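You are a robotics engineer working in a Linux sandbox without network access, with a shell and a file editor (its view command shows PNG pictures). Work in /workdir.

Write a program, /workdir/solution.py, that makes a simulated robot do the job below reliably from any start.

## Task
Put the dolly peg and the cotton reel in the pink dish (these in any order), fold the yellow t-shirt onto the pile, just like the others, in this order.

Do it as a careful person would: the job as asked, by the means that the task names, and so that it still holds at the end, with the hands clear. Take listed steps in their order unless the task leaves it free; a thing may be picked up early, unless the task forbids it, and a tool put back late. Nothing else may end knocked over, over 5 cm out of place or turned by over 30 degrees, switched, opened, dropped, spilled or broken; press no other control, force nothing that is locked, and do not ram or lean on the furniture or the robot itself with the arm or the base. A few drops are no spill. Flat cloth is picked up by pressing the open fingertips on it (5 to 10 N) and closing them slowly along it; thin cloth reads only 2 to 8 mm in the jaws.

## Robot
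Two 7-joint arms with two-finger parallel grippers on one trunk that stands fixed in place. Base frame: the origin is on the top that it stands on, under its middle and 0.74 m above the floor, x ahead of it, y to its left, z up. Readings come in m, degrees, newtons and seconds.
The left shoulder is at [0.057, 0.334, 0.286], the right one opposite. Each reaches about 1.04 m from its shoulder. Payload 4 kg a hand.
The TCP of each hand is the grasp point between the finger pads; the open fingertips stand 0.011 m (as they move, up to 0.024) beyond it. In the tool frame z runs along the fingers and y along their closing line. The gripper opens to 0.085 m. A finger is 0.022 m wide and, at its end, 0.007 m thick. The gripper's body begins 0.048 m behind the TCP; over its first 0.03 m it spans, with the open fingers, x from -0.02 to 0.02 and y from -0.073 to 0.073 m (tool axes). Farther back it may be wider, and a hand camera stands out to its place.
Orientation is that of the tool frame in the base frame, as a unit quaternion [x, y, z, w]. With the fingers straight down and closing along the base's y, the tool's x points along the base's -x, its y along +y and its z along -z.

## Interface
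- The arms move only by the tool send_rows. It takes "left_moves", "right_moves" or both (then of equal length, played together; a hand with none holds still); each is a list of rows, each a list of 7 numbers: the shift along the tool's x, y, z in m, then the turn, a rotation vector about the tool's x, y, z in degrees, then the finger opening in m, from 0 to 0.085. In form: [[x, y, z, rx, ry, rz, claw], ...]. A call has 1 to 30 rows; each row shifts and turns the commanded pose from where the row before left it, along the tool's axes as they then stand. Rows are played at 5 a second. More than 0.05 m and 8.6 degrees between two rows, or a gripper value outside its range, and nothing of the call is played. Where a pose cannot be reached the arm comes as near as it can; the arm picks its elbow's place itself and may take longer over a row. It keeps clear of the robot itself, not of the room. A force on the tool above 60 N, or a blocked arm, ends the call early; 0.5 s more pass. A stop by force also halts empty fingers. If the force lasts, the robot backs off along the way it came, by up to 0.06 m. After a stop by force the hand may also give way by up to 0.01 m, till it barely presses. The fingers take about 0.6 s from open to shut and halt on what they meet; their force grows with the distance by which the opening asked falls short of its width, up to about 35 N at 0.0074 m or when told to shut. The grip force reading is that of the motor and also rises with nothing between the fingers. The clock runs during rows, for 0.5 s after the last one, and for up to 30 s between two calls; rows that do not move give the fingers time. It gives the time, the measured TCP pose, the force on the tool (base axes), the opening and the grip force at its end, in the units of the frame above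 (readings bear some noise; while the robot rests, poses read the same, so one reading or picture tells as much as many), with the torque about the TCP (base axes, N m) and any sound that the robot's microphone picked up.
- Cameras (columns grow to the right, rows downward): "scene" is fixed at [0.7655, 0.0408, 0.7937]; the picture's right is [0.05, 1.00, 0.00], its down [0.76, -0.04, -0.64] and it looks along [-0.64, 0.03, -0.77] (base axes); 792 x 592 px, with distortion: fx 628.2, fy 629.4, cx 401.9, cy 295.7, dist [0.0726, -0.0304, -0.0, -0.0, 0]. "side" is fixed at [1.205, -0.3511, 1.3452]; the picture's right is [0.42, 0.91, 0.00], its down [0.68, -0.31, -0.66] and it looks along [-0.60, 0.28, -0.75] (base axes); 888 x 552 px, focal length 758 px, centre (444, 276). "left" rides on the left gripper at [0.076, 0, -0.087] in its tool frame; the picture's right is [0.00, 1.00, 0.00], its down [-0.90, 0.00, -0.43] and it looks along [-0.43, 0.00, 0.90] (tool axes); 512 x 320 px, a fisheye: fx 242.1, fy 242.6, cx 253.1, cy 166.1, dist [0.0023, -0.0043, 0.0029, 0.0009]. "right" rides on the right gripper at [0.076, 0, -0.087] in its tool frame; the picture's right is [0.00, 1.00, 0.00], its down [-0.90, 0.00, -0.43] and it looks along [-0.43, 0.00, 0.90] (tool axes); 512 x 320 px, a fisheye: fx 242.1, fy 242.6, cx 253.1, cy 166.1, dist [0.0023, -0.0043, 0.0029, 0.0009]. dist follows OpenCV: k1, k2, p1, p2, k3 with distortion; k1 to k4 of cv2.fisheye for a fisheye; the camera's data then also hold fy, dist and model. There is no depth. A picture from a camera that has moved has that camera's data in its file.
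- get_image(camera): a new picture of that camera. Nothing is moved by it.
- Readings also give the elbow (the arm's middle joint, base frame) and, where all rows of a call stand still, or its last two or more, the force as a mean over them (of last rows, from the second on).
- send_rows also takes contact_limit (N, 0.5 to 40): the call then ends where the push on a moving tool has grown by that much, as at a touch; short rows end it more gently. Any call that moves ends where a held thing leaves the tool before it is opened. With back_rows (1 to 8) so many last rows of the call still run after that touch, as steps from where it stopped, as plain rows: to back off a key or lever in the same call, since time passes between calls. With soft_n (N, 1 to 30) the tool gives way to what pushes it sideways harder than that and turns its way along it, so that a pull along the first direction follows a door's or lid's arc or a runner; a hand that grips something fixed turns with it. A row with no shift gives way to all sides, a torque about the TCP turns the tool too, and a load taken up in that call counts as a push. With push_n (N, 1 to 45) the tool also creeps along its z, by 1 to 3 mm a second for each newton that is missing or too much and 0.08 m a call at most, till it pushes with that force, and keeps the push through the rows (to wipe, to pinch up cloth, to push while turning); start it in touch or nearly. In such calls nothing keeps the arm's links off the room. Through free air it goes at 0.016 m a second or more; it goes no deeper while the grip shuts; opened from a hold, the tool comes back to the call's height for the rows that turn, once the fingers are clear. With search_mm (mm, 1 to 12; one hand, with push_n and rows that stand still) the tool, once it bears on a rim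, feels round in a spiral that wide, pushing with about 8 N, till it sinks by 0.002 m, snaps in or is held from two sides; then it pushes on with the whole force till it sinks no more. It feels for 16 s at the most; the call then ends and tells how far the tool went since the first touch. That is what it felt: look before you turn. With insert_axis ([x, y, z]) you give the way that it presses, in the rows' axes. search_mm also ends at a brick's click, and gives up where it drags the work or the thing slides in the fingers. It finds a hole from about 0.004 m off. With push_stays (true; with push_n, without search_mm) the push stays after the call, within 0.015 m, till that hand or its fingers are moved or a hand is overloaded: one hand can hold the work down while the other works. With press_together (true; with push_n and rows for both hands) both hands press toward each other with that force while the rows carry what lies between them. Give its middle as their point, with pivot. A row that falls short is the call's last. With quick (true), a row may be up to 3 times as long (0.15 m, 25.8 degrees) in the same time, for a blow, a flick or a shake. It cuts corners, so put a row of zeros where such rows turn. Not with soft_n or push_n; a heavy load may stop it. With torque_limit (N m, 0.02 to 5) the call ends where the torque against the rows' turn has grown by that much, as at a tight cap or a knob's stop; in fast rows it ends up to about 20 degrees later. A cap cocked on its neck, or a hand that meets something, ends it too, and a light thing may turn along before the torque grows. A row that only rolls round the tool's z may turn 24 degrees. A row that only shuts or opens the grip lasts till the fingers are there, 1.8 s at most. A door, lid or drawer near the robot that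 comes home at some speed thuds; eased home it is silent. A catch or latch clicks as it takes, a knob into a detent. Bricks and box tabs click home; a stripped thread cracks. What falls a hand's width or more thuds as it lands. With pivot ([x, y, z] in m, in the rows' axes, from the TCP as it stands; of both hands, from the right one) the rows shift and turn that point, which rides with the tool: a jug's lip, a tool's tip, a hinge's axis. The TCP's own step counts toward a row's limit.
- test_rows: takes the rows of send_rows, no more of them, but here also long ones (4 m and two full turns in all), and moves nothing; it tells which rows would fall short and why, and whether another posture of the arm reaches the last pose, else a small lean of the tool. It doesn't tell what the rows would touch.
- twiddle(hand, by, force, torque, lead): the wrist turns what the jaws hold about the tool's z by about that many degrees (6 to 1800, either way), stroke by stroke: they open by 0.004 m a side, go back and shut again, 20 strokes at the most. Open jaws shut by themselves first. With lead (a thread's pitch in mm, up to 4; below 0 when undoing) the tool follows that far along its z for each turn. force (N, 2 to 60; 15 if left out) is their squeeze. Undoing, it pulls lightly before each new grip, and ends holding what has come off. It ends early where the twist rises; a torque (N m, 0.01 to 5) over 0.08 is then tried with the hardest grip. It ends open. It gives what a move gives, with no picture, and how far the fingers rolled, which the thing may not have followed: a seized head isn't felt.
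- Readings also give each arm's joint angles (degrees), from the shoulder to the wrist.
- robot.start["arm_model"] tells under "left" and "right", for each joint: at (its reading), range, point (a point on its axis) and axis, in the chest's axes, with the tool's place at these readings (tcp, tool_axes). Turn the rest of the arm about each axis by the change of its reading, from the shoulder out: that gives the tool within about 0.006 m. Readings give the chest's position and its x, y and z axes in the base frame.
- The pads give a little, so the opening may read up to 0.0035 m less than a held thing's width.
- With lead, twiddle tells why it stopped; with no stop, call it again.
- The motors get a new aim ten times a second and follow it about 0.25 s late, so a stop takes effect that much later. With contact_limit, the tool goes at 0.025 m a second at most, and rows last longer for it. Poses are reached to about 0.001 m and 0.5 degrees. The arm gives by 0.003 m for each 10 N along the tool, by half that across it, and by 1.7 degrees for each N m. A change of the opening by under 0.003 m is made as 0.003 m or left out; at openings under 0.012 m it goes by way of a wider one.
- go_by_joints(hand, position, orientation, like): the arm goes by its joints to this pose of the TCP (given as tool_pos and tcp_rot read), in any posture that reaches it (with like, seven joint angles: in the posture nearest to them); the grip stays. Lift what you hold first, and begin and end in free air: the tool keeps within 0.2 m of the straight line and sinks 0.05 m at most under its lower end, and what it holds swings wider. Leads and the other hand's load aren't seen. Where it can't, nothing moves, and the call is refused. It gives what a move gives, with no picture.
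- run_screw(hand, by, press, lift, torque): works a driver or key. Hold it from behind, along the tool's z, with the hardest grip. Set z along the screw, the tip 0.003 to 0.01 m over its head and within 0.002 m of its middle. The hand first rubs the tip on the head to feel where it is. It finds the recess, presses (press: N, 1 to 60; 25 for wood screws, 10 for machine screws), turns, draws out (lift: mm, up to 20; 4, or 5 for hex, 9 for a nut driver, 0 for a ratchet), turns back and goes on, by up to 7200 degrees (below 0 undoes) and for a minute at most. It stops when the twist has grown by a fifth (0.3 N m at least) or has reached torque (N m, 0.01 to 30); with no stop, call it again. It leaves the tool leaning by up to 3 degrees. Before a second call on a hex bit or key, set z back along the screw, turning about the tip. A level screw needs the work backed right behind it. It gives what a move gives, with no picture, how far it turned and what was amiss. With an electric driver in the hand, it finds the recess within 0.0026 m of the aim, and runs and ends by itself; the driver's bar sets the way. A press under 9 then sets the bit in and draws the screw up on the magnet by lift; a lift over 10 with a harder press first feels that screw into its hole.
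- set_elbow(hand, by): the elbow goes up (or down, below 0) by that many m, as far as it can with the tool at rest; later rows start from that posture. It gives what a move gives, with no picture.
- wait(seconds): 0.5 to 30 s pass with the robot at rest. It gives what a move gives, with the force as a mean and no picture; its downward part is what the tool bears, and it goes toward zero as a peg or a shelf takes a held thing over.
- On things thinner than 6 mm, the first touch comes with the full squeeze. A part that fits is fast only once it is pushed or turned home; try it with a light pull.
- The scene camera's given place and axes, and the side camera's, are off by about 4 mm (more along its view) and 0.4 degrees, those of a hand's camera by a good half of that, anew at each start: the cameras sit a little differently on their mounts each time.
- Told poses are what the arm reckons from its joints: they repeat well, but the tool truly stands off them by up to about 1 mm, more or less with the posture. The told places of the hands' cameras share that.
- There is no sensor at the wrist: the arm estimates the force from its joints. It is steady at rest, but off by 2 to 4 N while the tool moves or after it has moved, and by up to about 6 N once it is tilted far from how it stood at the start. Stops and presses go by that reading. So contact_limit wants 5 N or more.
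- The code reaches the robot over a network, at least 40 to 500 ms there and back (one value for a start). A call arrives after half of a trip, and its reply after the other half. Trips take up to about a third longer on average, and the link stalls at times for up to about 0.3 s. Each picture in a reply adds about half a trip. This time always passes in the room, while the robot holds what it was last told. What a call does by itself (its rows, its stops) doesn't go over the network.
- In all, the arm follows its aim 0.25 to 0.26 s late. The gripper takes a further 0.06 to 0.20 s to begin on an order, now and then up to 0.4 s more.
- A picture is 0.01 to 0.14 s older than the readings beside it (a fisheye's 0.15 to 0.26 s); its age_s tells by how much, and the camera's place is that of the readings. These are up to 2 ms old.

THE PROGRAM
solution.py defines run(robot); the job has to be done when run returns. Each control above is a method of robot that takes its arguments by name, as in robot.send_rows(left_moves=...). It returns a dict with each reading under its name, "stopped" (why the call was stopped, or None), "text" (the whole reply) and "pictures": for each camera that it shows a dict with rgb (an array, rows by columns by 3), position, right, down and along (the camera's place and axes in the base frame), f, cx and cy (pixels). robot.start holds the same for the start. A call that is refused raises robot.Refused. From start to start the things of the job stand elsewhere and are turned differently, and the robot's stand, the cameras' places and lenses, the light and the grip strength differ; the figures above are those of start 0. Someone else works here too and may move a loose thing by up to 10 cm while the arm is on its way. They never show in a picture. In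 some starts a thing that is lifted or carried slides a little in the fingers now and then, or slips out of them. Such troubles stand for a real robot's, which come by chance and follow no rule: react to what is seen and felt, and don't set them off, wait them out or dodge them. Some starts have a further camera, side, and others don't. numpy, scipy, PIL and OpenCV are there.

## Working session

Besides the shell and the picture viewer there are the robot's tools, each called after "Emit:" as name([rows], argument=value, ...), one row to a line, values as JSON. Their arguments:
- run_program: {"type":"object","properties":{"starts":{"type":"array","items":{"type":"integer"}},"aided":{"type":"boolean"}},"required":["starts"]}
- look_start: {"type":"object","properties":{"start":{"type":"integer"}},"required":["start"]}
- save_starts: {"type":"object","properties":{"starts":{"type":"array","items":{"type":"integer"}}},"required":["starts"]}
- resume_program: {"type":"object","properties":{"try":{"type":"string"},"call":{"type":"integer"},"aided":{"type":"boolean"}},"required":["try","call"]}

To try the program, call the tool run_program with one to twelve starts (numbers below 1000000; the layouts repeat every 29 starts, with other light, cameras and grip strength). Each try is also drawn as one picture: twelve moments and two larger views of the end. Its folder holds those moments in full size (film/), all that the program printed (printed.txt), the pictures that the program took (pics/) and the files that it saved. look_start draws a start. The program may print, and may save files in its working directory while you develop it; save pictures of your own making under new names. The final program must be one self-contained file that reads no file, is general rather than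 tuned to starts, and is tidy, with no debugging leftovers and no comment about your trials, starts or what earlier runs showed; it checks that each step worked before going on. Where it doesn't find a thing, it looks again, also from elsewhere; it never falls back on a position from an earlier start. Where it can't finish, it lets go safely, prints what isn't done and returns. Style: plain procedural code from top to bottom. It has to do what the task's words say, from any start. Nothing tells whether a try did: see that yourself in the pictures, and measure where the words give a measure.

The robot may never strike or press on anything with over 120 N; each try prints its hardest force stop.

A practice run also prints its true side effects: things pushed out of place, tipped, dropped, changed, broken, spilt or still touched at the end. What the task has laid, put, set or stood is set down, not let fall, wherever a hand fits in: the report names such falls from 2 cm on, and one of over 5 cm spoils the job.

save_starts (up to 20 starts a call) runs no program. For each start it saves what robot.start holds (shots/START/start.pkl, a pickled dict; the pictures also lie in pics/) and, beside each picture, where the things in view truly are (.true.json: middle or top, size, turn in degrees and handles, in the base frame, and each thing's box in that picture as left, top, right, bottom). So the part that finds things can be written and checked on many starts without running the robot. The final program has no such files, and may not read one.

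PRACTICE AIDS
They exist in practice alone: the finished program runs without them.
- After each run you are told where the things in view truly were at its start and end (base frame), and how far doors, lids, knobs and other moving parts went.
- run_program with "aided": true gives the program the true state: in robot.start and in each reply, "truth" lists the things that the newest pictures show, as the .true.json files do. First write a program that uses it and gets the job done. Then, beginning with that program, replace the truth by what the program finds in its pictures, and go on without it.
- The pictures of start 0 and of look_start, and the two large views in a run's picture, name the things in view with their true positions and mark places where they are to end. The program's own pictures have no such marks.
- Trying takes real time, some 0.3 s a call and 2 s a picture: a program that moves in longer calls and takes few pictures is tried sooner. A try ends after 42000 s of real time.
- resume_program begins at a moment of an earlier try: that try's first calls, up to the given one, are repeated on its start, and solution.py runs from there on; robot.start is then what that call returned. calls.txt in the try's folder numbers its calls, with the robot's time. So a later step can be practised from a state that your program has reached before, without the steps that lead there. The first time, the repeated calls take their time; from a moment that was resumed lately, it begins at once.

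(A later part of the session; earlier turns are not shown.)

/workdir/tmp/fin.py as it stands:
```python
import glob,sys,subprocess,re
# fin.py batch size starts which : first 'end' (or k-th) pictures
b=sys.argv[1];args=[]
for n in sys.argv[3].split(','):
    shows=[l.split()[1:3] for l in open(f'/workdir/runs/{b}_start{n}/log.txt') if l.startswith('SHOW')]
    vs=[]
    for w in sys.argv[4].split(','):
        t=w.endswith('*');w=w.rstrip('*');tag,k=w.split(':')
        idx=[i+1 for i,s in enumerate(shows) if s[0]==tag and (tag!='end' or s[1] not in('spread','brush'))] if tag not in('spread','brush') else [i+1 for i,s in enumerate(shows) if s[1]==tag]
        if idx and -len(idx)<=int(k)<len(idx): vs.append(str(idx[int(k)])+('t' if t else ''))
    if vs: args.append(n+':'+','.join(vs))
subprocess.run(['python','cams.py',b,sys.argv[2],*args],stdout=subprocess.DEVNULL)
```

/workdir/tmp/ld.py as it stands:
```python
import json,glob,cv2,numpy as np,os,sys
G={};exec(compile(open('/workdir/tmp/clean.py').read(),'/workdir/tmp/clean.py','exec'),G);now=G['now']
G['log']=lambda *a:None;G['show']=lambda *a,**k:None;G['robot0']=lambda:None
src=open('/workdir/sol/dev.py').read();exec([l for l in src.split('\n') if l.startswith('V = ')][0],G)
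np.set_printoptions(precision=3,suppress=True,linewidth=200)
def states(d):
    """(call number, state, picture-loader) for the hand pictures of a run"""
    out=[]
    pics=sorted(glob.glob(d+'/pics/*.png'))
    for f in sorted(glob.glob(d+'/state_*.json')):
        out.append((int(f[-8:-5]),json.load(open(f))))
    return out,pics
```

```bash
cd /workdir/runs; for k in 20 21 24 25 16 28 18; do echo == $k; grep -A14 "^EXP brush" 018_start$k/log.txt | grep -v "get_image" | cut -c1-190 | head -34; done | head -150
```

```text
== 20
EXP brush 1 left [ 0.284  0.435  0.056  0.485 -0.062 -0.033] 0.009478211155948076
213 t=507.2 real=12750 experiments/square_up/fold_shirt {'left_moves': 4, 'right_moves': 4}
      l [0.2845, 0.4365, 0.1539] F[1.0, 0.0, 0.3] o0.0 g33.4 q[-37, 10, -12, 130, 3, 45, -6]
      r [0.4607, -0.2604, 0.384] F[-0.4, 1.4, 0.2] o0.0 g29.9 q[19, 13, 13, 78, -3, 90, -7]
   STRAIN left 12.58 4 / 6 [ 0.204  0.376  0.056  0.485 -0.062 -0.033]
214 t=509.5 real=12831 experiments/square_up/fold_shirt {'left_moves': 11}
      l [0.2224, 0.3878, 0.0796] F[-1.2, 1.3, -1.1] o0.0 g32.8 q[-33, 19, -18, 145, 15, 26, -26]
      # left hand out of reach, approached as far as the arm can: row 7 (row 7: joint 4 at its end (1 is at the shoulder); short by 0.007 m and 2.0 degrees)
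215 t=511.1 real=12917 experiments/square_up/fold_shirt {'left_moves': 4}
      l [0.2053, 0.3766, 0.1544] F[-0.4, -0.6, -1.9] o0.0 g32.6 q[-50, -3, -28, 143, -3, 44, -4]
EXP brush -1 left [ 0.273  0.516  0.056 -0.214  0.    -0.   ] 0.0
   STRAIN left 2.91 0 / 4 [ 0.204  0.376  0.13   0.483 -0.06  -0.031]
216 t=513.2 real=12926 experiments/square_up/fold_shirt {'left_moves': 6, 'right_moves': 6}
      l [0.2726, 0.5171, 0.1526] F[-0.3, 0.3, -1.0] o0.0 g32.7 q[-62, 12, -23, 128, 7, 42, 47]
      r [0.4597, -0.2601, 0.384] F[-1.3, 0.1, 0.5] o0.0 g30.0 q[19, 13, 13, 78, -3, 90, -7]
217 t=516.2 real=13036 experiments/square_up/fold_shirt {'left_moves': 11}
      l [0.1801, 0.5512, 0.1546] F[-1.5, 0.6, 0.1] o0.0 g33.5 q[-84, 8, -24, 133, 5, 40, 68]
218 t=518.3 real=13081 look_over/experiments/square_up {'left_moves': 6, 'right_moves': 6}
      l [0.3037, 0.4768, 0.3249] F[0.7, 0.8, -1.8] o0.0 g32.6 q[-68, -2, -34, 105, -2, 77, 4]
      r [0.4596, -0.26, 0.384] F[-1.2, -1.0, 1.3] o0.0 g29.8 q[19, 12, 12, 78, -2, 89, -7]
219 t=520.8 real=13092 stand_up/unwind/look_over/experiments {'hand': 'left'}
      l [0.3038, 0.4774, 0.3246] F[-0.4, -1.0, -1.5] o0.0 g32.7 q[-46, -3, -14, 106, -1, 77, 2]
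220 t=0.0 real=13095 take_picture/look_over/experiments/square_up {'camera': 'left'}
221 t=522.6 real=13102 look_over/experiments/square_up {'left_moves': 2, 'right_moves': 2}
      l [0.2532, 0.4459, 0.3243] F[-0.1, 0.0, -0.2] o0.0 g32.7 q[-43, -11, -9, 113, -2, 78, 4]
== 21
EXP brush 1 left [0.292 0.562 0.056 0.611 0.    0.   ] 0.0
235 t=529.7 real=13318 experiments/square_up/fold_shirt {'left_moves': 4, 'right_moves': 4}
      l [0.2921, 0.5612, 0.1542] F[0.0, -0.3, -0.3] o0.0 g24.7 q[-48, 16, -4, 121, 2, 44, 8]
      r [0.4601, -0.2596, 0.3842] F[-0.9, 0.8, 1.1] o0.0 g27.8 q[27, 13, 23, 79, -5, 90, -5]
   STRAIN left 2.79 4 / 6 [0.22  0.493 0.056 0.611 0.    0.   ]
236 t=532.7 real=13431 experiments/square_up/fold_shirt {'left_moves': 11}
      l [0.2195, 0.4929, 0.1542] F[-0.5, -1.4, 0.8] o0.0 g25.4 q[-50, 4, -4, 137, 0, 39, 10]
EXP brush -1 left [ 0.273  0.631  0.056 -0.087  0.    -0.   ] 0.0
237 t=534.8 real=13497 experiments/square_up/fold_shirt {'left_moves': 6, 'right_moves': 6}
      l [0.2742, 0.6313, 0.1534] F[1.2, -0.3, 0.9] o0.0 g25.6 q[-59, 20, -6, 114, 3, 46, 57]
      r [0.4602, -0.2603, 0.3842] F[-1.3, 0.2, 0.9] o0.0 g27.6 q[28, 13, 23, 79, -5, 90, -4]
238 t=537.8 real=13596 experiments/square_up/fold_shirt {'left_moves': 11}
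      l [0.176, 0.6548, 0.1547] F[0.1, 1.3, 1.0] o0.0 g25.8 q[-78, 18, -9, 118, 4, 44, 71]
239 t=540.1 real=13609 look_over/experiments/square_up {'left_moves': 7, 'right_moves': 7}
      l [0.3075, 0.6042, 0.3248] F[-3.0, 1.0, 0.7] o0.0 g24.8 q[-54, 9, -7, 94, 1, 78, -1]
      r [0.4602, -0.2599, 0.3841] F[-0.9, 0.3, 0.3] o0.0 g27.5 q[27, 13, 23, 79, -5, 90, -4]
240 t=0.0 real=13612 take_picture/look_over/experiments/square_up {'camera': 'left'}
241 t=541.8 real=13617 look_over/experiments/square_up {'left_moves': 2, 'right_moves': 2}
      l [0.2664, 0.5631, 0.3246] F[1.1, 0.9, 1.4] o0.0 g25.6 q[-55, 1, -6, 103, 0, 76, 1]
      r [0.4595, -0.2601, 0.3841] F[-1.1, 1.0, 0.3] o0.0 g27.0 q[28, 13, 23, 79, -5, 90, -5]
242 t=0.0 real=13619 take_picture/look_over/experiments/square_up {'camera': 'left'}
243 t=0.0 real=13622 show/experiments/square_up/fold_shirt {'camera': 'side'}
== 24
EXP brush 1 left [ 0.218  0.46   0.056  0.529 -0.181 -0.106] 0.03364494798823888
222 t=445.6 real=9897 experiments/square_up/fold_shirt {'left_moves': 4, 'right_moves': 4}
      l [0.2231, 0.4618, 0.1535] F[-1.0, 1.7, -1.1] o0.0 g27.4 q[-41, 10, -4, 130, 2, 51, 5]
      r [0.4599, -0.2597, 0.3839] F[-0.5, 0.0, -1.4] o0.0 g30.0 q[18, 12, 11, 78, -2, 89, -8]
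   STRAIN left 13.75 4 / 6 [ 0.141  0.397  0.056  0.529 -0.181 -0.106]
223 t=447.6 real=10002 experiments/square_up/fold_shirt {'left_moves': 11}
      l [0.1647, 0.4138, 0.0783] F[-0.9, 1.6, -0.6] o0.0 g27.4 q[-42, 22, -12, 145, 12, 32, -11]
      # left hand out of reach, approached as far as the arm can: row 7 (row 7: joint 4 at its end (1 is at the shoulder); short by 0.01 m and 3.0 degrees)
224 t=451.0 real=10245 experiments/square_up/fold_shirt {'left_moves': 4}
      l [0.156, 0.4085, 0.1066] F[0.6, 1.8, -1.7] o0.0 g27.5 q[-91, 44, -87, 145, 45, 59, -64]
      # left hand out of reach, approached as far as the arm can: row 2 (row 2: joint 4 at its end (1 is at the shoulder); short by 0.01 m and 1.0 degrees)
225 t=452.2 real=10321 experiments/square_up/fold_shirt {'left_moves': 3}
      l [0.1451, 0.3989, 0.1538] F[-0.7, 1.7, -0.9] o0.0 g27.3 q[-107, 40, -106, 144, 34, 65, -57]
EXP brush -1 left [ 0.204  0.536  0.056 -0.169 -0.138  0.024] 0.011744986529393481
   STRAIN left 3.69 0 / 4 [ 0.141  0.396  0.13   0.529 -0.18  -0.109]
226 t=454.1 real=10362 experiments/square_up/fold_shirt {'left_moves': 6, 'right_moves': 6}
      l [0.208, 0.5352, 0.1527] F[-1.4, 1.8, -0.8] o0.0 g27.3 q[-102, 58, -102, 128, 55, 86, -17]
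      r [0.4602, -0.2607, 0.3847] F[-0.6, -0.5, -1.8] o0.0 g30.6 q[18, 12, 11, 78, -2, 90, -8]
   STRAIN left 0.99 4 / 6 [ 0.11   0.567  0.056 -0.169 -0.138  0.024]
227 t=456.9 real=10510 experiments/square_up/fold_shirt {'left_moves': 11}
      l [0.1136, 0.567, 0.1542] F[1.2, 2.2, -2.1] o0.0 g27.2 q[-123, 60, -107, 133, 57, 89, -1]
228 t=458.9 real=10631 look_over/experiments/square_up {'left_moves': 7, 'right_moves': 7}
      l [0.2379, 0.4897, 0.3241] F[-0.6, 2.7, -3.2] o0.0 g27.6 q[-127, 30, -119, 110, 26, 86, -39]
      r [0.46, -0.2595, 0.3838] F[-0.9, -0.7, -1.3] o0.0 g30.0 q[18, 13, 11, 78, -2, 90, -8]
229 t=464.7 real=10657 stand_up/unwind/look_over/experiments {'hand': 'left'}
      l [0.2375, 0.4898, 0.3241] F[-0.4, 1.7, -1.9] o0.0 g27.5 q[-50, -9, -6, 112, -1, 78, 2]
230 t=0.0 real=10660 take_picture/look_over/experiments/square_up {'camera': 'left'}
231 t=466.0 real=10665 look_over/experiments/square_up {'left_moves': 2, 'right_moves': 2}
== 25
EXP brush 1 left [ 0.178  0.038  0.056 -2.702 -0.    -0.   ] 0.0
260 t=610.2 real=13267 experiments/square_up/fold_shirt {'left_moves': 12, 'right_moves': 12}
      l [0.1778, 0.0388, 0.1532] F[-1.6, 0.7, 0.0] o0.0 g32.2 q[80, 14, 14, 124, -5, 43, 93]
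      r [0.5398, -0.299, 0.3831] F[-1.8, -0.9, -1.7] o0.0 g32.0 q[15, 24, 20, 63, -8, 95, 1]
   STRAIN left 2.59 4 / 6 [ 0.095 -0.017  0.056 -2.702  0.     0.   ]
261 t=613.4 real=13329 experiments/square_up/fold_shirt {'left_moves': 11}
      l [0.095, -0.0172, 0.1548] F[0.6, -0.7, -1.3] o0.0 g32.1 q[94, 17, 13, 118, -6, 45, 77]
EXP brush -1 right [ 0.171  0.114  0.056 -0.258  0.    -0.   ] 0.0
   STRAIN left 2.66 0 / 11 [ 0.095 -0.017  0.131 -2.702 -0.001 -0.004]
262 t=618.9 real=13355 experiments/square_up/fold_shirt {'right_moves': 22, 'left_moves': 22}
      l [0.5406, 0.4196, 0.3835] F[-0.8, -0.9, 0.0] o0.0 g32.0 q[21, 33, 64, 62, -30, 101, 24]
      r [0.1725, 0.115, 0.1529] F[0.3, -0.8, -0.7] o0.0 g32.1 q[79, 30, 4, 97, -2, 53, -88]
263 t=622.0 real=13431 experiments/square_up/fold_shirt {'right_moves': 11}
      r [0.0794, 0.1533, 0.1543] F[0.1, -0.7, -1.1] o0.0 g32.3 q[91, 32, 5, 92, -3, 56, -100]
264 t=626.6 real=13453 look_over/experiments/square_up {'left_moves': 15, 'right_moves': 15}
      l [0.2119, 0.0574, 0.3245] F[-1.3, -0.6, -0.8] o0.0 g32.3 q[92, 0, 31, 103, 0, 76, 1]
      r [0.4608, -0.2996, 0.3835] F[-1.3, 0.0, -0.1] o0.0 g31.8 q[30, 13, 33, 80, -7, 90, 1]
265 t=630.1 real=13467 stand_up/unwind/look_over/experiments {'hand': 'left'}
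      l [0.2119, 0.0573, 0.3243] F[-0.5, -0.2, -0.5] o0.0 g32.2 q[92, 0, 31, 103, 0, 76, 1]
266 t=631.9 real=13474 stand_up/unwind/look_over/experiments {'hand': 'right'}
      r [0.4609, -0.2997, 0.3834] F[-0.3, -0.3, -1.0] o0.0 g31.9 q[16, 12, 16, 79, -3, 90, -3]
267 t=0.0 real=13477 take_picture/look_over/experiments/square_up {'camera': 'left'}
== 16
EXP brush 1 left [ 0.231 -0.046  0.056 -2.329 -0.    -0.   ] 0.0
259 t=640.1 real=14602 experiments/square_up/fold_shirt {'left_moves': 18, 'right_moves': 18}
      l [0.231, -0.0448, 0.1534] F[0.3, 0.5, 1.0] o0.0 g28.3 q[39, 30, -38, 106, 23, 52, 46]
      r [0.5418, -0.4184, 0.3833] F[-1.2, 0.2, -0.5] o0.0 g28.5 q[2, 25, 22, 61, -9, 95, 8]
260 t=643.2 real=14703 experiments/square_up/fold_shirt {'left_moves': 11}
      l [0.1748, -0.1266, 0.1551] F[1.0, 0.7, 1.6] o0.0 g28.6 q[53, 36, -36, 94, 24, 58, 37]
EXP brush -1 left [ 0.196  0.024  0.056 -3.027 -0.    -0.   ] 0.0
261 t=645.4 real=14726 experiments/square_up/fold_shirt {'left_moves': 6, 'right_moves': 6}
      l [0.196, 0.0246, 0.1538] F[1.6, 0.6, 0.5] o0.0 g28.0 q[27, 25, -52, 119, 26, 49, 79]
      r [0.4599, -0.3, 0.3849] F[1.8, -0.5, -1.4] o0.0 g28.1 q[16, 12, 16, 79, -4, 90, -3]
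   STRAIN left 3.32 4 / 6 [ 0.097  0.028  0.056 -3.027  0.     0.   ]
262 t=648.7 real=14821 experiments/square_up/fold_shirt {'left_moves': 11}
      l [0.0961, 0.0276, 0.1539] F[2.6, -0.3, 1.7] o0.0 g27.7 q[40, 21, -54, 124, 23, 46, 65]
   STRAIN left 3.38 0 / 8 [ 0.096  0.028  0.13  -3.025 -0.006 -0.   ]
263 t=654.4 real=14851 look_over/experiments/square_up {'right_moves': 24, 'left_moves': 24}
      l [0.4614, 0.3403, 0.3845] F[1.4, -1.2, 2.2] o0.0 g28.0 q[-12, 13, -14, 78, 3, 89, -6]
      r [0.2504, -0.0093, 0.323] F[0.2, -1.3, 0.2] o0.0 g28.4 q[48, 10, -13, 93, 3, 78, -2]
264 t=0.0 real=14854 take_picture/look_over/experiments/square_up {'camera': 'right'}
265 t=656.3 real=14862 look_over/experiments/square_up {'right_moves': 2, 'left_moves': 2}
      l [0.4601, 0.2989, 0.3841] F[0.0, 0.9, 0.0] o0.0 g27.9 q[-8, 13, -16, 78, 3, 89, -10]
      r [0.2161, -0.0587, 0.3248] F[-0.5, 0.9, 0.4] o0.0 g27.9 q[46, 1, -14, 102, 0, 76, 1]
== 28
EXP brush 1 left [0.177 0.592 0.056 0.238 0.    0.   ] 0.0
279 t=585.5 real=14135 experiments/square_up/fold_shirt {'left_moves': 7, 'right_moves': 7}
      l [0.1768, 0.5921, 0.1555] F[-0.4, 0.2, -0.6] o0.0 g26.0 q[-53, 11, 16, 128, -4, 42, 58]
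      r [0.4599, -0.2601, 0.3837] F[-1.4, -0.2, 0.3] o0.0 g25.6 q[24, 12, 19, 79, -4, 89, -5]
   STRAIN left 3.26 4 / 6 [0.086 0.554 0.056 0.238 0.    0.   ]
280 t=588.3 real=14220 experiments/square_up/fold_shirt {'left_moves': 11}
      l [0.0854, 0.5533, 0.1534] F[0.1, 1.6, -1.3] o0.0 g26.3 q[-72, 3, 13, 138, -1, 39, 72]
EXP brush -1 left [ 0.186  0.671  0.056 -0.46   0.    -0.   ] 0.0
281 t=590.1 real=14229 experiments/square_up/fold_shirt {'left_moves': 6, 'right_moves': 6}
      l [0.1867, 0.6717, 0.1535] F[-0.5, -0.6, -1.1] o0.0 g25.6 q[-68, 20, 3, 115, -1, 46, 98]
      r [0.4598, -0.26, 0.3848] F[-1.4, -0.2, 0.1] o0.0 g25.5 q[24, 12, 19, 78, -4, 90, -5]
282 t=592.8 real=14296 experiments/square_up/fold_shirt {'left_moves': 11}
      l [0.1042, 0.7288, 0.1546] F[1.0, 0.7, -0.8] o0.0 g26.1 q[-83, 23, 2, 109, -1, 48, 111]
283 t=596.0 real=14311 look_over/experiments/square_up {'left_moves': 12, 'right_moves': 12}
      l [0.2152, 0.6298, 0.3247] F[-1.0, 0.7, -0.5] o0.0 g25.6 q[-54, 4, 10, 99, -1, 77, 1]
      r [0.4598, -0.2603, 0.3836] F[-0.6, -0.3, 0.8] o0.0 g26.1 q[24, 12, 19, 79, -4, 89, -6]
284 t=0.0 real=14313 take_picture/look_over/experiments/square_up {'camera': 'left'}
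285 t=0.0 real=14315 show/experiments/square_up/fold_shirt {'camera': 'side'}
SHOW end brush 0.181 0.209 0.93 {'centre': [0.228, 0.624, 0.057], 'own_corners': [[0.111, 0.615, 0.056], [0.16, 0.664, 0.054], [0.205, 0.603, 0.047], [0.223, 0.683, 0.061]], 'neck': [0.151, 
286 t=598.4 real=14325 look_at/find_dish/bring_dish_back {'right_moves': 7}
      r [0.2571, -0.3513, 0.2072] F[-1.3, -0.4, 1.0] o0.0 g25.3 q[18, -9, 22, 134, 4, 54, -4]
287 t=0.0 real=14326 take_picture/look_at/find_dish/bring_dish_back {'camera': 'right'}
== 18
EXP brush 1 left [ 0.083  0.593  0.056 -0.204  0.137 -0.028] 0.024398359455639437
317 t=697.2 real=16629 experiments/square_up/fold_shirt {'left_moves': 12, 'right_moves': 12}
      l [0.0799, 0.5921, 0.1531] F[0.3, -0.7, 0.3] o0.0 g15.4 q[-82, 10, 16, 131, -15, 44, 120]
```

```bash
cd /workdir/tmp; python fin.py 018 250 20,21,24,25,16,28 'end:0*,end:0,spread:0*,spread:0,brush:0*,brush:0'; for k in 20 21 24 25 16 28; do grep "^SHOW end" /workdir/runs/018_start$k/log.txt | cut -c1-260; echo; done; grep -h -i "pile" /workdir/runs/018_start20/printed.txt | head
```

```text
SHOW end 0.180 0.205 0.97 {'centre': [0.314, 0.485, 0.055], 'own_corners': [[0.216, 0.428, 0.046], [0.193, 0.502, 0.052], [0.286, 0.446, 0.057], [0.296, 0.51, 0.053]], 'neck': [0.229, 0.462, 0.053], 'lies_open': 0.26, 'top_z': 0.082}
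SHOW end 0.180 0.205 0.98 {'centre': [0.314, 0.484, 0.055], 'own_corners': [[0.216, 0.428, 0.046], [0.194, 0.501, 0.051], [0.286, 0.446, 0.057], [0.296, 0.51, 0.053]], 'neck': [0.229, 0.461, 0.052], 'lies_open': 0.26, 'top_z': 0.082}
SHOW end spread 0.182 0.206 0.97 {'centre': [0.314, 0.486, 0.054], 'own_corners': [[0.211, 0.429, 0.043], [0.193, 0.507, 0.051], [0.282, 0.449, 0.059], [0.296, 0.511, 0.052]], 'neck': [0.227, 0.465, 0.05], 'lies_open': 0.27, 'top_z': 0.076}
SHOW end brush 0.178 0.200 0.98 {'centre': [0.286, 0.486, 0.055], 'own_corners': [[0.209, 0.428, 0.043], [0.191, 0.506, 0.046], [0.248, 0.455, 0.052], [0.285, 0.506, 0.056]], 'neck': [0.178, 0.461, 0.044], 'lies_open': 0.26, 'top_z': 0.096}

SHOW end 0.172 0.206 0.93 {'centre': [0.326, 0.606, 0.055], 'own_corners': [[0.225, 0.535, 0.054], [0.2, 0.621, 0.052], [0.352, 0.56, 0.063], [0.305, 0.614, 0.049]], 'neck': [0.232, 0.595, 0.052], 'lies_open': 0.25, 'top_z': 0.08}
SHOW end brush 0.175 0.183 0.95 {'centre': [0.267, 0.592, 0.055], 'own_corners': [[0.209, 0.534, 0.047], [0.191, 0.628, 0.043], [0.279, 0.543, 0.063], [0.257, 0.587, 0.046]], 'neck': [0.18, 0.568, 0.004], 'lies_open': 0.24, 'top_z': 0.105}
SHOW end spread 0.182 0.186 0.92 {'centre': [0.268, 0.587, 0.054], 'own_corners': [[0.213, 0.527, 0.043], [0.191, 0.627, 0.043], [0.283, 0.54, 0.063], [0.257, 0.585, 0.046]], 'neck': [0.184, 0.554, 0.002], 'lies_open': 0.25, 'top_z': 0.101}

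SHOW end 0.178 0.197 0.97 {'centre': [0.245, 0.505, 0.054], 'own_corners': [[0.151, 0.436, 0.058], [0.133, 0.522, 0.053], [0.221, 0.458, 0.064], [0.223, 0.505, 0.046]], 'neck': [0.157, 0.478, 0.048], 'lies_open': 0.26, 'top_z': 0.08}
SHOW end 0.178 0.197 0.96 {'centre': [0.245, 0.505, 0.054], 'own_corners': [[0.151, 0.436, 0.058], [0.133, 0.523, 0.053], [0.221, 0.458, 0.064], [0.223, 0.504, 0.046]], 'neck': [0.156, 0.478, 0.048], 'lies_open': 0.26, 'top_z': 0.08}
SHOW end 0.177 0.197 0.96 {'centre': [0.245, 0.505, 0.054], 'own_corners': [[0.151, 0.436, 0.058], [0.133, 0.523, 0.053], [0.221, 0.458, 0.064], [0.223, 0.504, 0.046]], 'neck': [0.156, 0.478, 0.048], 'lies_open': 0.26, 'top_z': 0.08}
SHOW end 0.177 0.197 0.96 {'centre': [0.245, 0.505, 0.054], 'own_corners': [[0.151, 0.436, 0.058], [0.133, 0.523, 0.053], [0.221, 0.458, 0.064], [0.223, 0.504, 0.046]], 'neck': [0.156, 0.477, 0.048], 'lies_open': 0.26, 'top_z': 0.08}
SHOW end brush 0.189 0.177 0.95 {'centre': [0.196, 0.504, 0.054], 'own_corners': [[0.134, 0.432, 0.053], [0.117, 0.526, 0.048], [0.144, 0.474, 0.047], [0.211, 0.504, 0.047]], 'neck': [0.108, 0.464, 0.016], 'lies_open': 0.26, 'top_z': 0.102}
SHOW end spread 0.191 0.176 0.95 {'centre': [0.194, 0.505, 0.053], 'own_corners': [[0.132, 0.434, 0.052], [0.116, 0.529, 0.048], [0.14, 0.471, 0.047], [0.21, 0.504, 0.047]], 'neck': [0.105, 0.46, 0.01], 'lies_open': 0.27, 'top_z': 0.102}

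SHOW end 0.175 0.209 0.99 {'centre': [0.222, 0.079, 0.056], 'own_corners': [[0.101, 0.046, 0.059], [0.115, 0.089, 0.059], [0.2, 0.048, 0.046], [0.229, 0.136, 0.063]], 'neck': [0.143, 0.051, 0.053], 'lies_open': 0.26, 'top_z': 0.08}
SHOW end 0.176 0.209 0.99 {'centre': [0.222, 0.079, 0.056], 'own_corners': [[0.101, 0.046, 0.059], [0.115, 0.089, 0.059], [0.2, 0.048, 0.046], [0.229, 0.136, 0.063]], 'neck': [0.143, 0.051, 0.053], 'lies_open': 0.26, 'top_z': 0.08}
SHOW end 0.175 0.209 0.99 {'centre': [0.222, 0.079, 0.056], 'own_corners': [[0.101, 0.046, 0.059], [0.115, 0.089, 0.059], [0.2, 0.048, 0.046], [0.229, 0.136, 0.063]], 'neck': [0.143, 0.051, 0.053], 'lies_open': 0.26, 'top_z': 0.08}
SHOW end 0.176 0.209 0.99 {'centre': [0.222, 0.079, 0.056], 'own_corners': [[0.101, 0.046, 0.059], [0.115, 0.089, 0.059], [0.2, 0.048, 0.046], [0.23, 0.136, 0.063]], 'neck': [0.143, 0.051, 0.053], 'lies_open': 0.27, 'top_z': 0.08}
SHOW end spread 0.176 0.211 0.99 {'centre': [0.222, 0.079, 0.056], 'own_corners': [[0.1, 0.045, 0.059], [0.117, 0.085, 0.058], [0.2, 0.048, 0.046], [0.23, 0.137, 0.063]], 'neck': [0.142, 0.048, 0.055], 'lies_open': 0.27, 'top_z': 0.08}
SHOW end brush 0.177 0.211 1.00 {'centre': [0.222, 0.08, 0.056], 'own_corners': [[0.1, 0.045, 0.059], [0.116, 0.085, 0.058], [0.2, 0.048, 0.046], [0.23, 0.137, 0.063]], 'neck': [0.142, 0.048, 0.055], 'lies_open': 0.27, 'top_z': 0.08}

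SHOW end 0.183 0.204 0.95 {'centre': [0.244, 0.006, 0.055], 'own_corners': [[0.191, -0.098, 0.058], [0.129, -0.008, 0.055], [0.221, -0.018, 0.047], [0.2, 0.047, 0.059]], 'neck': [0.154, -0.023, 0.059], 'lies_open': 0.26, 'top_z': 0.082}
SHOW end 0.183 0.204 0.94 {'centre': [0.244, 0.006, 0.055], 'own_corners': [[0.191, -0.098, 0.058], [0.129, -0.007, 0.056], [0.221, -0.018, 0.047], [0.2, 0.047, 0.058]], 'neck': [0.154, -0.022, 0.059], 'lies_open': 0.26, 'top_z': 0.082}
SHOW end 0.183 0.205 0.93 {'centre': [0.244, 0.006, 0.055], 'own_corners': [[0.191, -0.098, 0.058], [0.129, -0.007, 0.056], [0.221, -0.018, 0.047], [0.2, 0.047, 0.059]], 'neck': [0.154, -0.022, 0.059], 'lies_open': 0.26, 'top_z': 0.082}
SHOW end 0.183 0.204 0.93 {'centre': [0.244, 0.006, 0.055], 'own_corners': [[0.191, -0.098, 0.058], [0.129, -0.007, 0.055], [0.221, -0.018, 0.047], [0.2, 0.047, 0.058]], 'neck': [0.154, -0.022, 0.059], 'lies_open': 0.26, 'top_z': 0.082}
SHOW end spread 0.178 0.202 0.96 {'centre': [0.243, 0.004, 0.055], 'own_corners': [[0.183, -0.108, 0.055], [0.131, -0.017, 0.053], [0.221, -0.02, 0.046], [0.198, 0.043, 0.057]], 'neck': [0.155, -0.031, 0.061], 'lies_open': 0.26, 'top_z': 0.082}
SHOW end brush 0.187 0.189 0.94 {'centre': [0.217, -0.019, 0.055], 'own_corners': [[0.169, -0.112, 0.043], [0.12, -0.017, 0.04], [0.207, -0.033, 0.047], [0.168, 0.017, 0.063]], 'neck': [0.124, -0.048, 0.02], 'lies_open': 0.26, 'top_z': 0.085}

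SHOW end 0.181 0.210 0.93 {'centre': [0.232, 0.624, 0.058], 'own_corners': [[0.113, 0.608, 0.06], [0.165, 0.664, 0.059], [0.205, 0.602, 0.047], [0.226, 0.681, 0.061]], 'neck': [0.174, 0.677, 0.082], 'lies_open': 0.25, 'top_z': 0.086}
SHOW end spread 0.180 0.209 0.92 {'centre': [0.231, 0.624, 0.058], 'own_corners': [[0.113, 0.617, 0.057], [0.163, 0.664, 0.058], [0.205, 0.603, 0.047], [0.226, 0.681, 0.061]], 'neck': [0.169, 0.676, 0.081], 'lies_open': 0.25, 'top_z': 0.083}
SHOW end brush 0.181 0.209 0.93 {'centre': [0.228, 0.624, 0.057], 'own_corners': [[0.111, 0.615, 0.056], [0.16, 0.664, 0.054], [0.205, 0.603, 0.047], [0.223, 0.683, 0.061]], 'neck': [0.151, 0.678, 0.074], 'lies_open': 0.25, 'top_z': 0.081}
```

View /workdir/tmp/o.png

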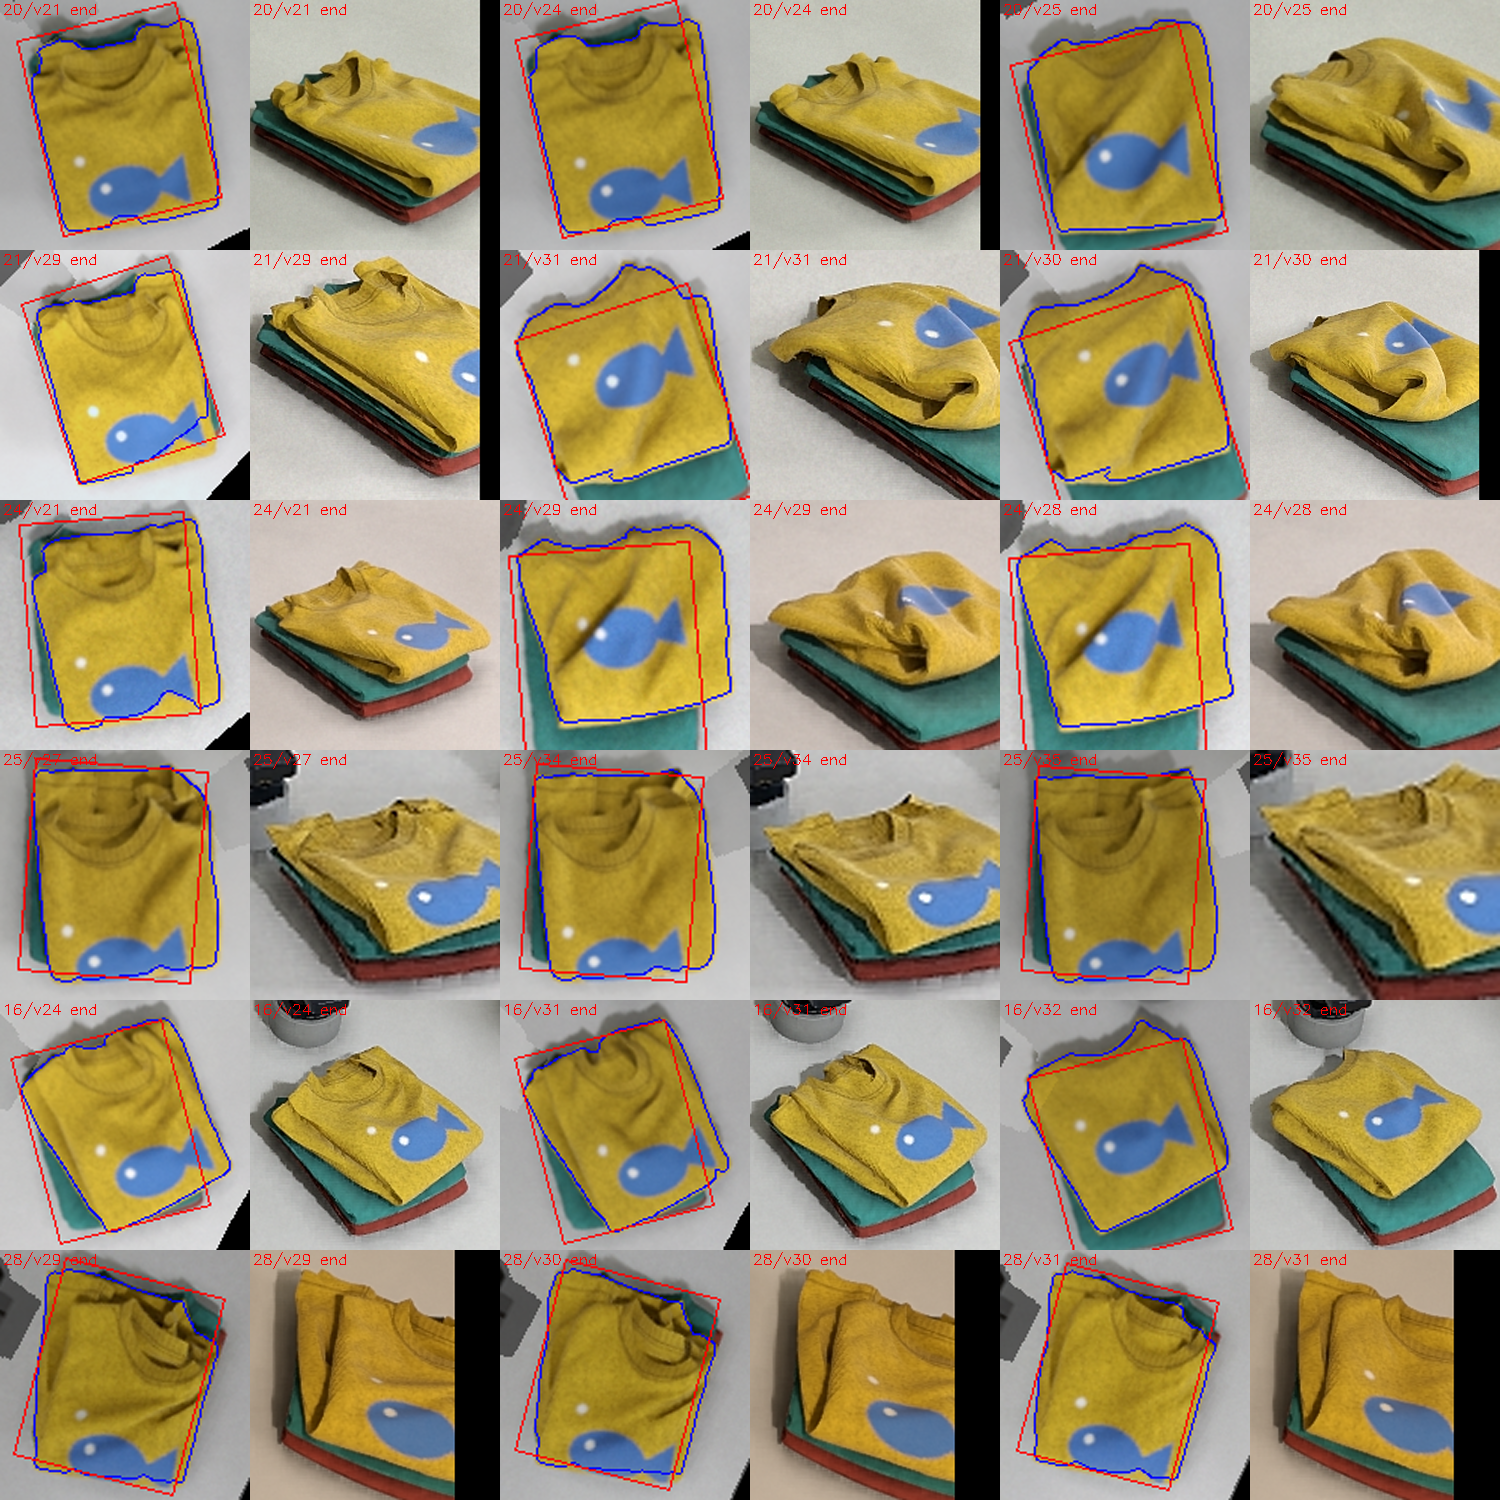

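```bash
cd /workdir/tmp; cat xf.py; for k in 20 21 24 25 16 28 18 0 23 27; do echo "== $k"; grep -E "^spots|^shift|^END|^SHOW (folded|lifted)" /workdir/runs/018_start$k/log.txt | cut -c1-110 | awk '/^END/{if(e++)next}1'; done
```

```text
from ld import *
import re,ast
rot=G['rotation'];unit=G['unit']
for r in sys.argv[1:]:
    d='/workdir/runs/'+r;L=open(d+'/log.txt').read().split('\n');print('==',r)
    take=None;on=False;n=0
    for i,l in enumerate(L):
        m=re.match(r'(\d+) t=',l)
        if m: n=int(m[1])
        if l.startswith('spots'): on=True;print(l);k=i
        if on and l.startswith('pair'):
            v=[np.array(x.split(),float) for x in re.findall(r'\[([^\]]*)\]',l)];h=re.findall(r'left|right',l);take={h[0]:v[0],h[1]:v[2]};last={h[0]:v[1],h[1]:v[3]}
            c0=take['left'][:2]-take['right'][:2];c0/=np.linalg.norm(c0)
            print('  take lean cross',{h:round(float(take[h][4:]@c0),2) for h in take})
        if l.startswith('SHOW folded'): T0=ast.literal_eval(l[l.index('{'):])
        if on and l.startswith('SHOW') and l.split()[1] in('lifted','over','down','end'):
            t=l.split()[1];T=ast.literal_eval(l[l.index('{'):])
            if t!='end':
                P={h:np.array(p) for h,p in json.load(open(d+'/state_%03d.json'%n))['poses'].items()}
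            c=P['left'][:2]-P['right'][:2];span=np.linalg.norm(c);c/=span;mid=(P['left'][:3]+P['right'][:3])/2;a=np.array([c[1],-c[0]])
            if t=='lifted': m0=(take['left'][:2]+take['right'][:2])/2;print('  before: centre %.3f neck %.3f'%((np.array(T0['centre'][:2])-m0)@c0,(np.array(T0['neck'][:2])-m0)@c0))
            hinge={h:(rot(P[h])*rot(take[h]).inv()).apply([0,0,-1])[0] for h in P}
            print(f'  {t:6s} span {span:.3f} centre cross %.3f along %.3f z %.3f| neck %.3f %.3f %.3f| lean cross'%((np.array(T['centre'][:2])-mid[:2])@c,(np.array(T['centre'][:2])-mid[:2])@a,T['centre'][2]-mid[2],(np.array(T['neck'][:2])-mid[:2])@c,(np.array(T['neck'][:2])-mid[:2])@a,T['neck'][2]-mid[2]),{h:round(float(P[h][4:]@c),2) for h in P},'along',{h:round(float(P[h][4:]@a),2) for h in P},'hinge',{h:round(float(hinge[h][:2]@c),2) for h in P})
        if l.startswith('END'): print(l);on=False
== 20
SHOW folded 0.174 0.409 0.98 {'centre': [0.315, 0.022, 0.008], 'own_corners': [[0.349, -0.205, 0.015], [0.265,
SHOW folded 0.176 0.199 0.99 {'centre': [0.318, 0.046, 0.014], 'own_corners': [[0.366, 0.103, 0.041], [0.278, 
spots [-0.068 -0.077  0.067 -0.071] 0.17614907776909944 0.19921616681642385
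SHOW lifted 0 1763 {'centre': [0.319, 0.013, 0.032], 'own_corners': [[0.366, 0.034, 0.088], [0.267, 0.072, 0.1
shift 0.6842438901688507 [-0.004  0.019  0.     0.   ]
END [ 0.011 -0.014 -0.003  0.007] -4.03751277923584
== 21
SHOW folded 0.163 0.414 0.97 {'centre': [0.32, 0.036, 0.009], 'own_corners': [[0.359, -0.193, 0.017], [0.283, 
SHOW folded 0.171 0.206 0.97 {'centre': [0.321, 0.048, 0.014], 'own_corners': [[0.36, 0.113, 0.033], [0.29, 0.
spots [-0.065 -0.076  0.062 -0.082] 0.17056001619408961 0.2060679883385306
SHOW lifted 0 1706 {'centre': [0.326, 0.019, 0.031], 'own_corners': [[0.364, 0.046, 0.083], [0.262, 0.071, 0.0
shift 0.5542007577490409 [-0.005  0.015  0.     0.   ]
END [ 0.005 -0.014 -0.003  0.002] -2.981501579284665
== 24
SHOW folded 0.175 0.404 0.95 {'centre': [0.312, 0.008, 0.008], 'own_corners': [[0.367, -0.217, 0.027], [0.279,
SHOW folded 0.174 0.198 0.96 {'centre': [0.316, 0.04, 0.014], 'own_corners': [[0.375, 0.142, 0.008], [0.287, 0
spots [-0.07  -0.077  0.068 -0.069] 0.17415541438106447 0.1984790985832488
SHOW lifted 0 1743 {'centre': [0.309, 0.012, 0.037], 'own_corners': [[0.369, 0.057, 0.094], [0.268, 0.066, 0.1
shift 0.5598359101381505 [-0.001  0.016  0.     0.   ]
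END [ 0.02  -0.012 -0.012  0.002] 5.804862022399905
== 25
SHOW folded 0.165 0.420 0.99 {'centre': [0.312, -0.355, 0.008], 'own_corners': [[0.267, -0.123, 0.015], [0.324
SHOW folded 0.169 0.205 0.98 {'centre': [0.305, -0.177, 0.013], 'own_corners': [[0.28, -0.301, 0.002], [0.34, 
spots [-0.064 -0.078  0.066 -0.075] 0.1690831483937919 0.20528680958302392
SHOW lifted 0 1691 {'centre': [0.31, -0.146, 0.033], 'own_corners': [[0.274, -0.201, 0.117], [0.341, -0.213, 0
shift -0.699278704017846 [-0.002 -0.02  -0.    -0.   ]
END [ 0.021 -0.003 -0.003  0.003] 9.263677597045895
== 16
SHOW folded 0.168 0.410 0.92 {'centre': [0.32, -0.393, 0.009], 'own_corners': [[0.263, -0.183, 0.015], [0.361,
SHOW folded 0.170 0.202 0.94 {'centre': [0.322, -0.231, 0.014], 'own_corners': [[0.275, -0.283, 0.053], [0.375
spots [-0.048 -0.071  0.065 -0.074] 0.17019335369005625 0.2022410162864646
SHOW lifted 0 1700 {'centre': [0.334, -0.182, 0.044], 'own_corners': [[0.261, -0.235, 0.084], [0.362, -0.256, 
shift -0.7456142375205335 [ 0.005 -0.02  -0.    -0.   ]
END [ 0.028  0.    -0.006 -0.004] 11.565027236938478
== 28
SHOW folded 0.168 0.415 0.95 {'centre': [0.315, 0.018, 0.008], 'own_corners': [[0.288, 0.241, 0.019], [0.356, 
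SHOW folded 0.166 0.200 0.97 {'centre': [0.312, -0.031, 0.015], 'own_corners': [[0.286, -0.142, 0.005], [0.35,
spots [-0.061 -0.077  0.065 -0.077] 0.16583549764534203 0.1996223783649222
SHOW lifted 602 1654 {'centre': [0.314, -0.002, 0.027], 'own_corners': [[0.28, -0.073, 0.08], [0.35, -0.048, 0
SHOW folded 0.182 0.196 0.97 {'centre': [0.314, -0.041, 0.014], 'own_corners': [[0.28, -0.143, 0.006], [0.349,
spots [-0.072 -0.08   0.074 -0.076] 0.18199898302555084 0.1960003674030304
SHOW lifted 0 1820 {'centre': [0.318, -0.008, 0.033], 'own_corners': [[0.275, -0.068, 0.102], [0.352, -0.064, 
shift -0.5786521859098462 [-0.004 -0.016 -0.    -0.   ]
END [ 0.005 -0.011  0.009  0.004] 9.143959045410124
== 18
SHOW folded 0.178 0.398 0.93 {'centre': [0.318, 0.035, 0.009], 'own_corners': [[0.313, 0.231, 0.005], [0.396, 
SHOW folded 0.186 0.186 0.96 {'centre': [0.309, -0.046, 0.014], 'own_corners': [[0.299, -0.121, 0.01], [0.389,
spots [-0.075 -0.058  0.075 -0.068] 0.18599969148635864 0.18600037693977356
SHOW lifted 0 1860 {'centre': [0.309, -0.008, 0.038], 'own_corners': [[0.288, -0.043, 0.104], [0.388, -0.038, 
shift -0.5506072787440638 [-0.007 -0.014 -0.    -0.   ]
END [ 0.005  0.013 -0.    -0.025] -4.607524871826168
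== 0
SHOW folded 0.176 0.407 0.92 {'centre': [0.314, 0.009, 0.008], 'own_corners': [[0.361, -0.226, 0.011], [0.31, 
SHOW folded 0.197 0.211 0.95 {'centre': [0.313, 0.041, 0.013], 'own_corners': [[0.372, 0.114, 0.029], [0.275, 
spots [-0.079 -0.077  0.075 -0.077] 0.19711038670954673 0.2114250952389045
SHOW lifted 4 1971 {'centre': [0.303, 0.016, 0.033], 'own_corners': [[0.358, 0.061, 0.091], [0.264, 0.052, 0.0
shift 0.6071619994843498 [0.    0.017 0.    0.   ]
END [ 0.033 -0.011 -0.005  0.001] 3.790612697601334
== 23
SHOW folded 0.184 0.409 0.97 {'centre': [0.306, 0.023, 0.008], 'own_corners': [[0.368, -0.21, 0.01], [0.27, -0
SHOW folded 0.186 0.202 0.96 {'centre': [0.317, 0.041, 0.014], 'own_corners': [[0.351, 0.14, 0.006], [0.273, 0
spots [-0.075 -0.068  0.077 -0.07 ] 0.18600037693977356 0.2020004391670227
SHOW lifted 795 1860 {'centre': [0.325, 0.011, 0.026], 'own_corners': [[0.356, 0.078, 0.067], [0.27, 0.061, 0.
SHOW folded 0.200 0.208 0.94 {'centre': [0.326, 0.05, 0.013], 'own_corners': [[0.364, 0.149, 0.004], [0.279, 0
spots [-0.079 -0.082  0.083 -0.068] 0.19999964535236356 0.20800042152404785
SHOW lifted 0 2000 {'centre': [0.331, 0.016, 0.038], 'own_corners': [[0.368, 0.082, 0.075], [0.274, 0.068, 0.1
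shift 0.9358744521595356 [0.014 0.022 0.    0.   ]
END [ 0.02   0.001  0.012 -0.015] 3.741458892822243
== 27
SHOW folded 0.167 0.412 0.98 {'centre': [0.317, 0.017, 0.009], 'own_corners': [[0.264, 0.236, 0.008], [0.363, 
SHOW folded 0.176 0.198 0.96 {'centre': [0.319, -0.035, 0.015], 'own_corners': [[0.273, -0.116, 0.038], [0.362
spots [-0.068 -0.062  0.068 -0.07 ] 0.17600032687187195 0.19800040125846863
SHOW lifted 5 1760 {'centre': [0.312, 0.001, 0.038], 'own_corners': [[0.285, -0.061, 0.094], [0.376, -0.073, 0
shift 0.4168953510769967 [0.005 0.01  0.    0.   ]
```

```bash
cd /workdir/tmp; python fin.py 018 250 20,21,24,25,16,28 'folded:0*,folded:1*,folded:1,lifted:-1,over:0,down:-1'
```

```text
(no output)
```

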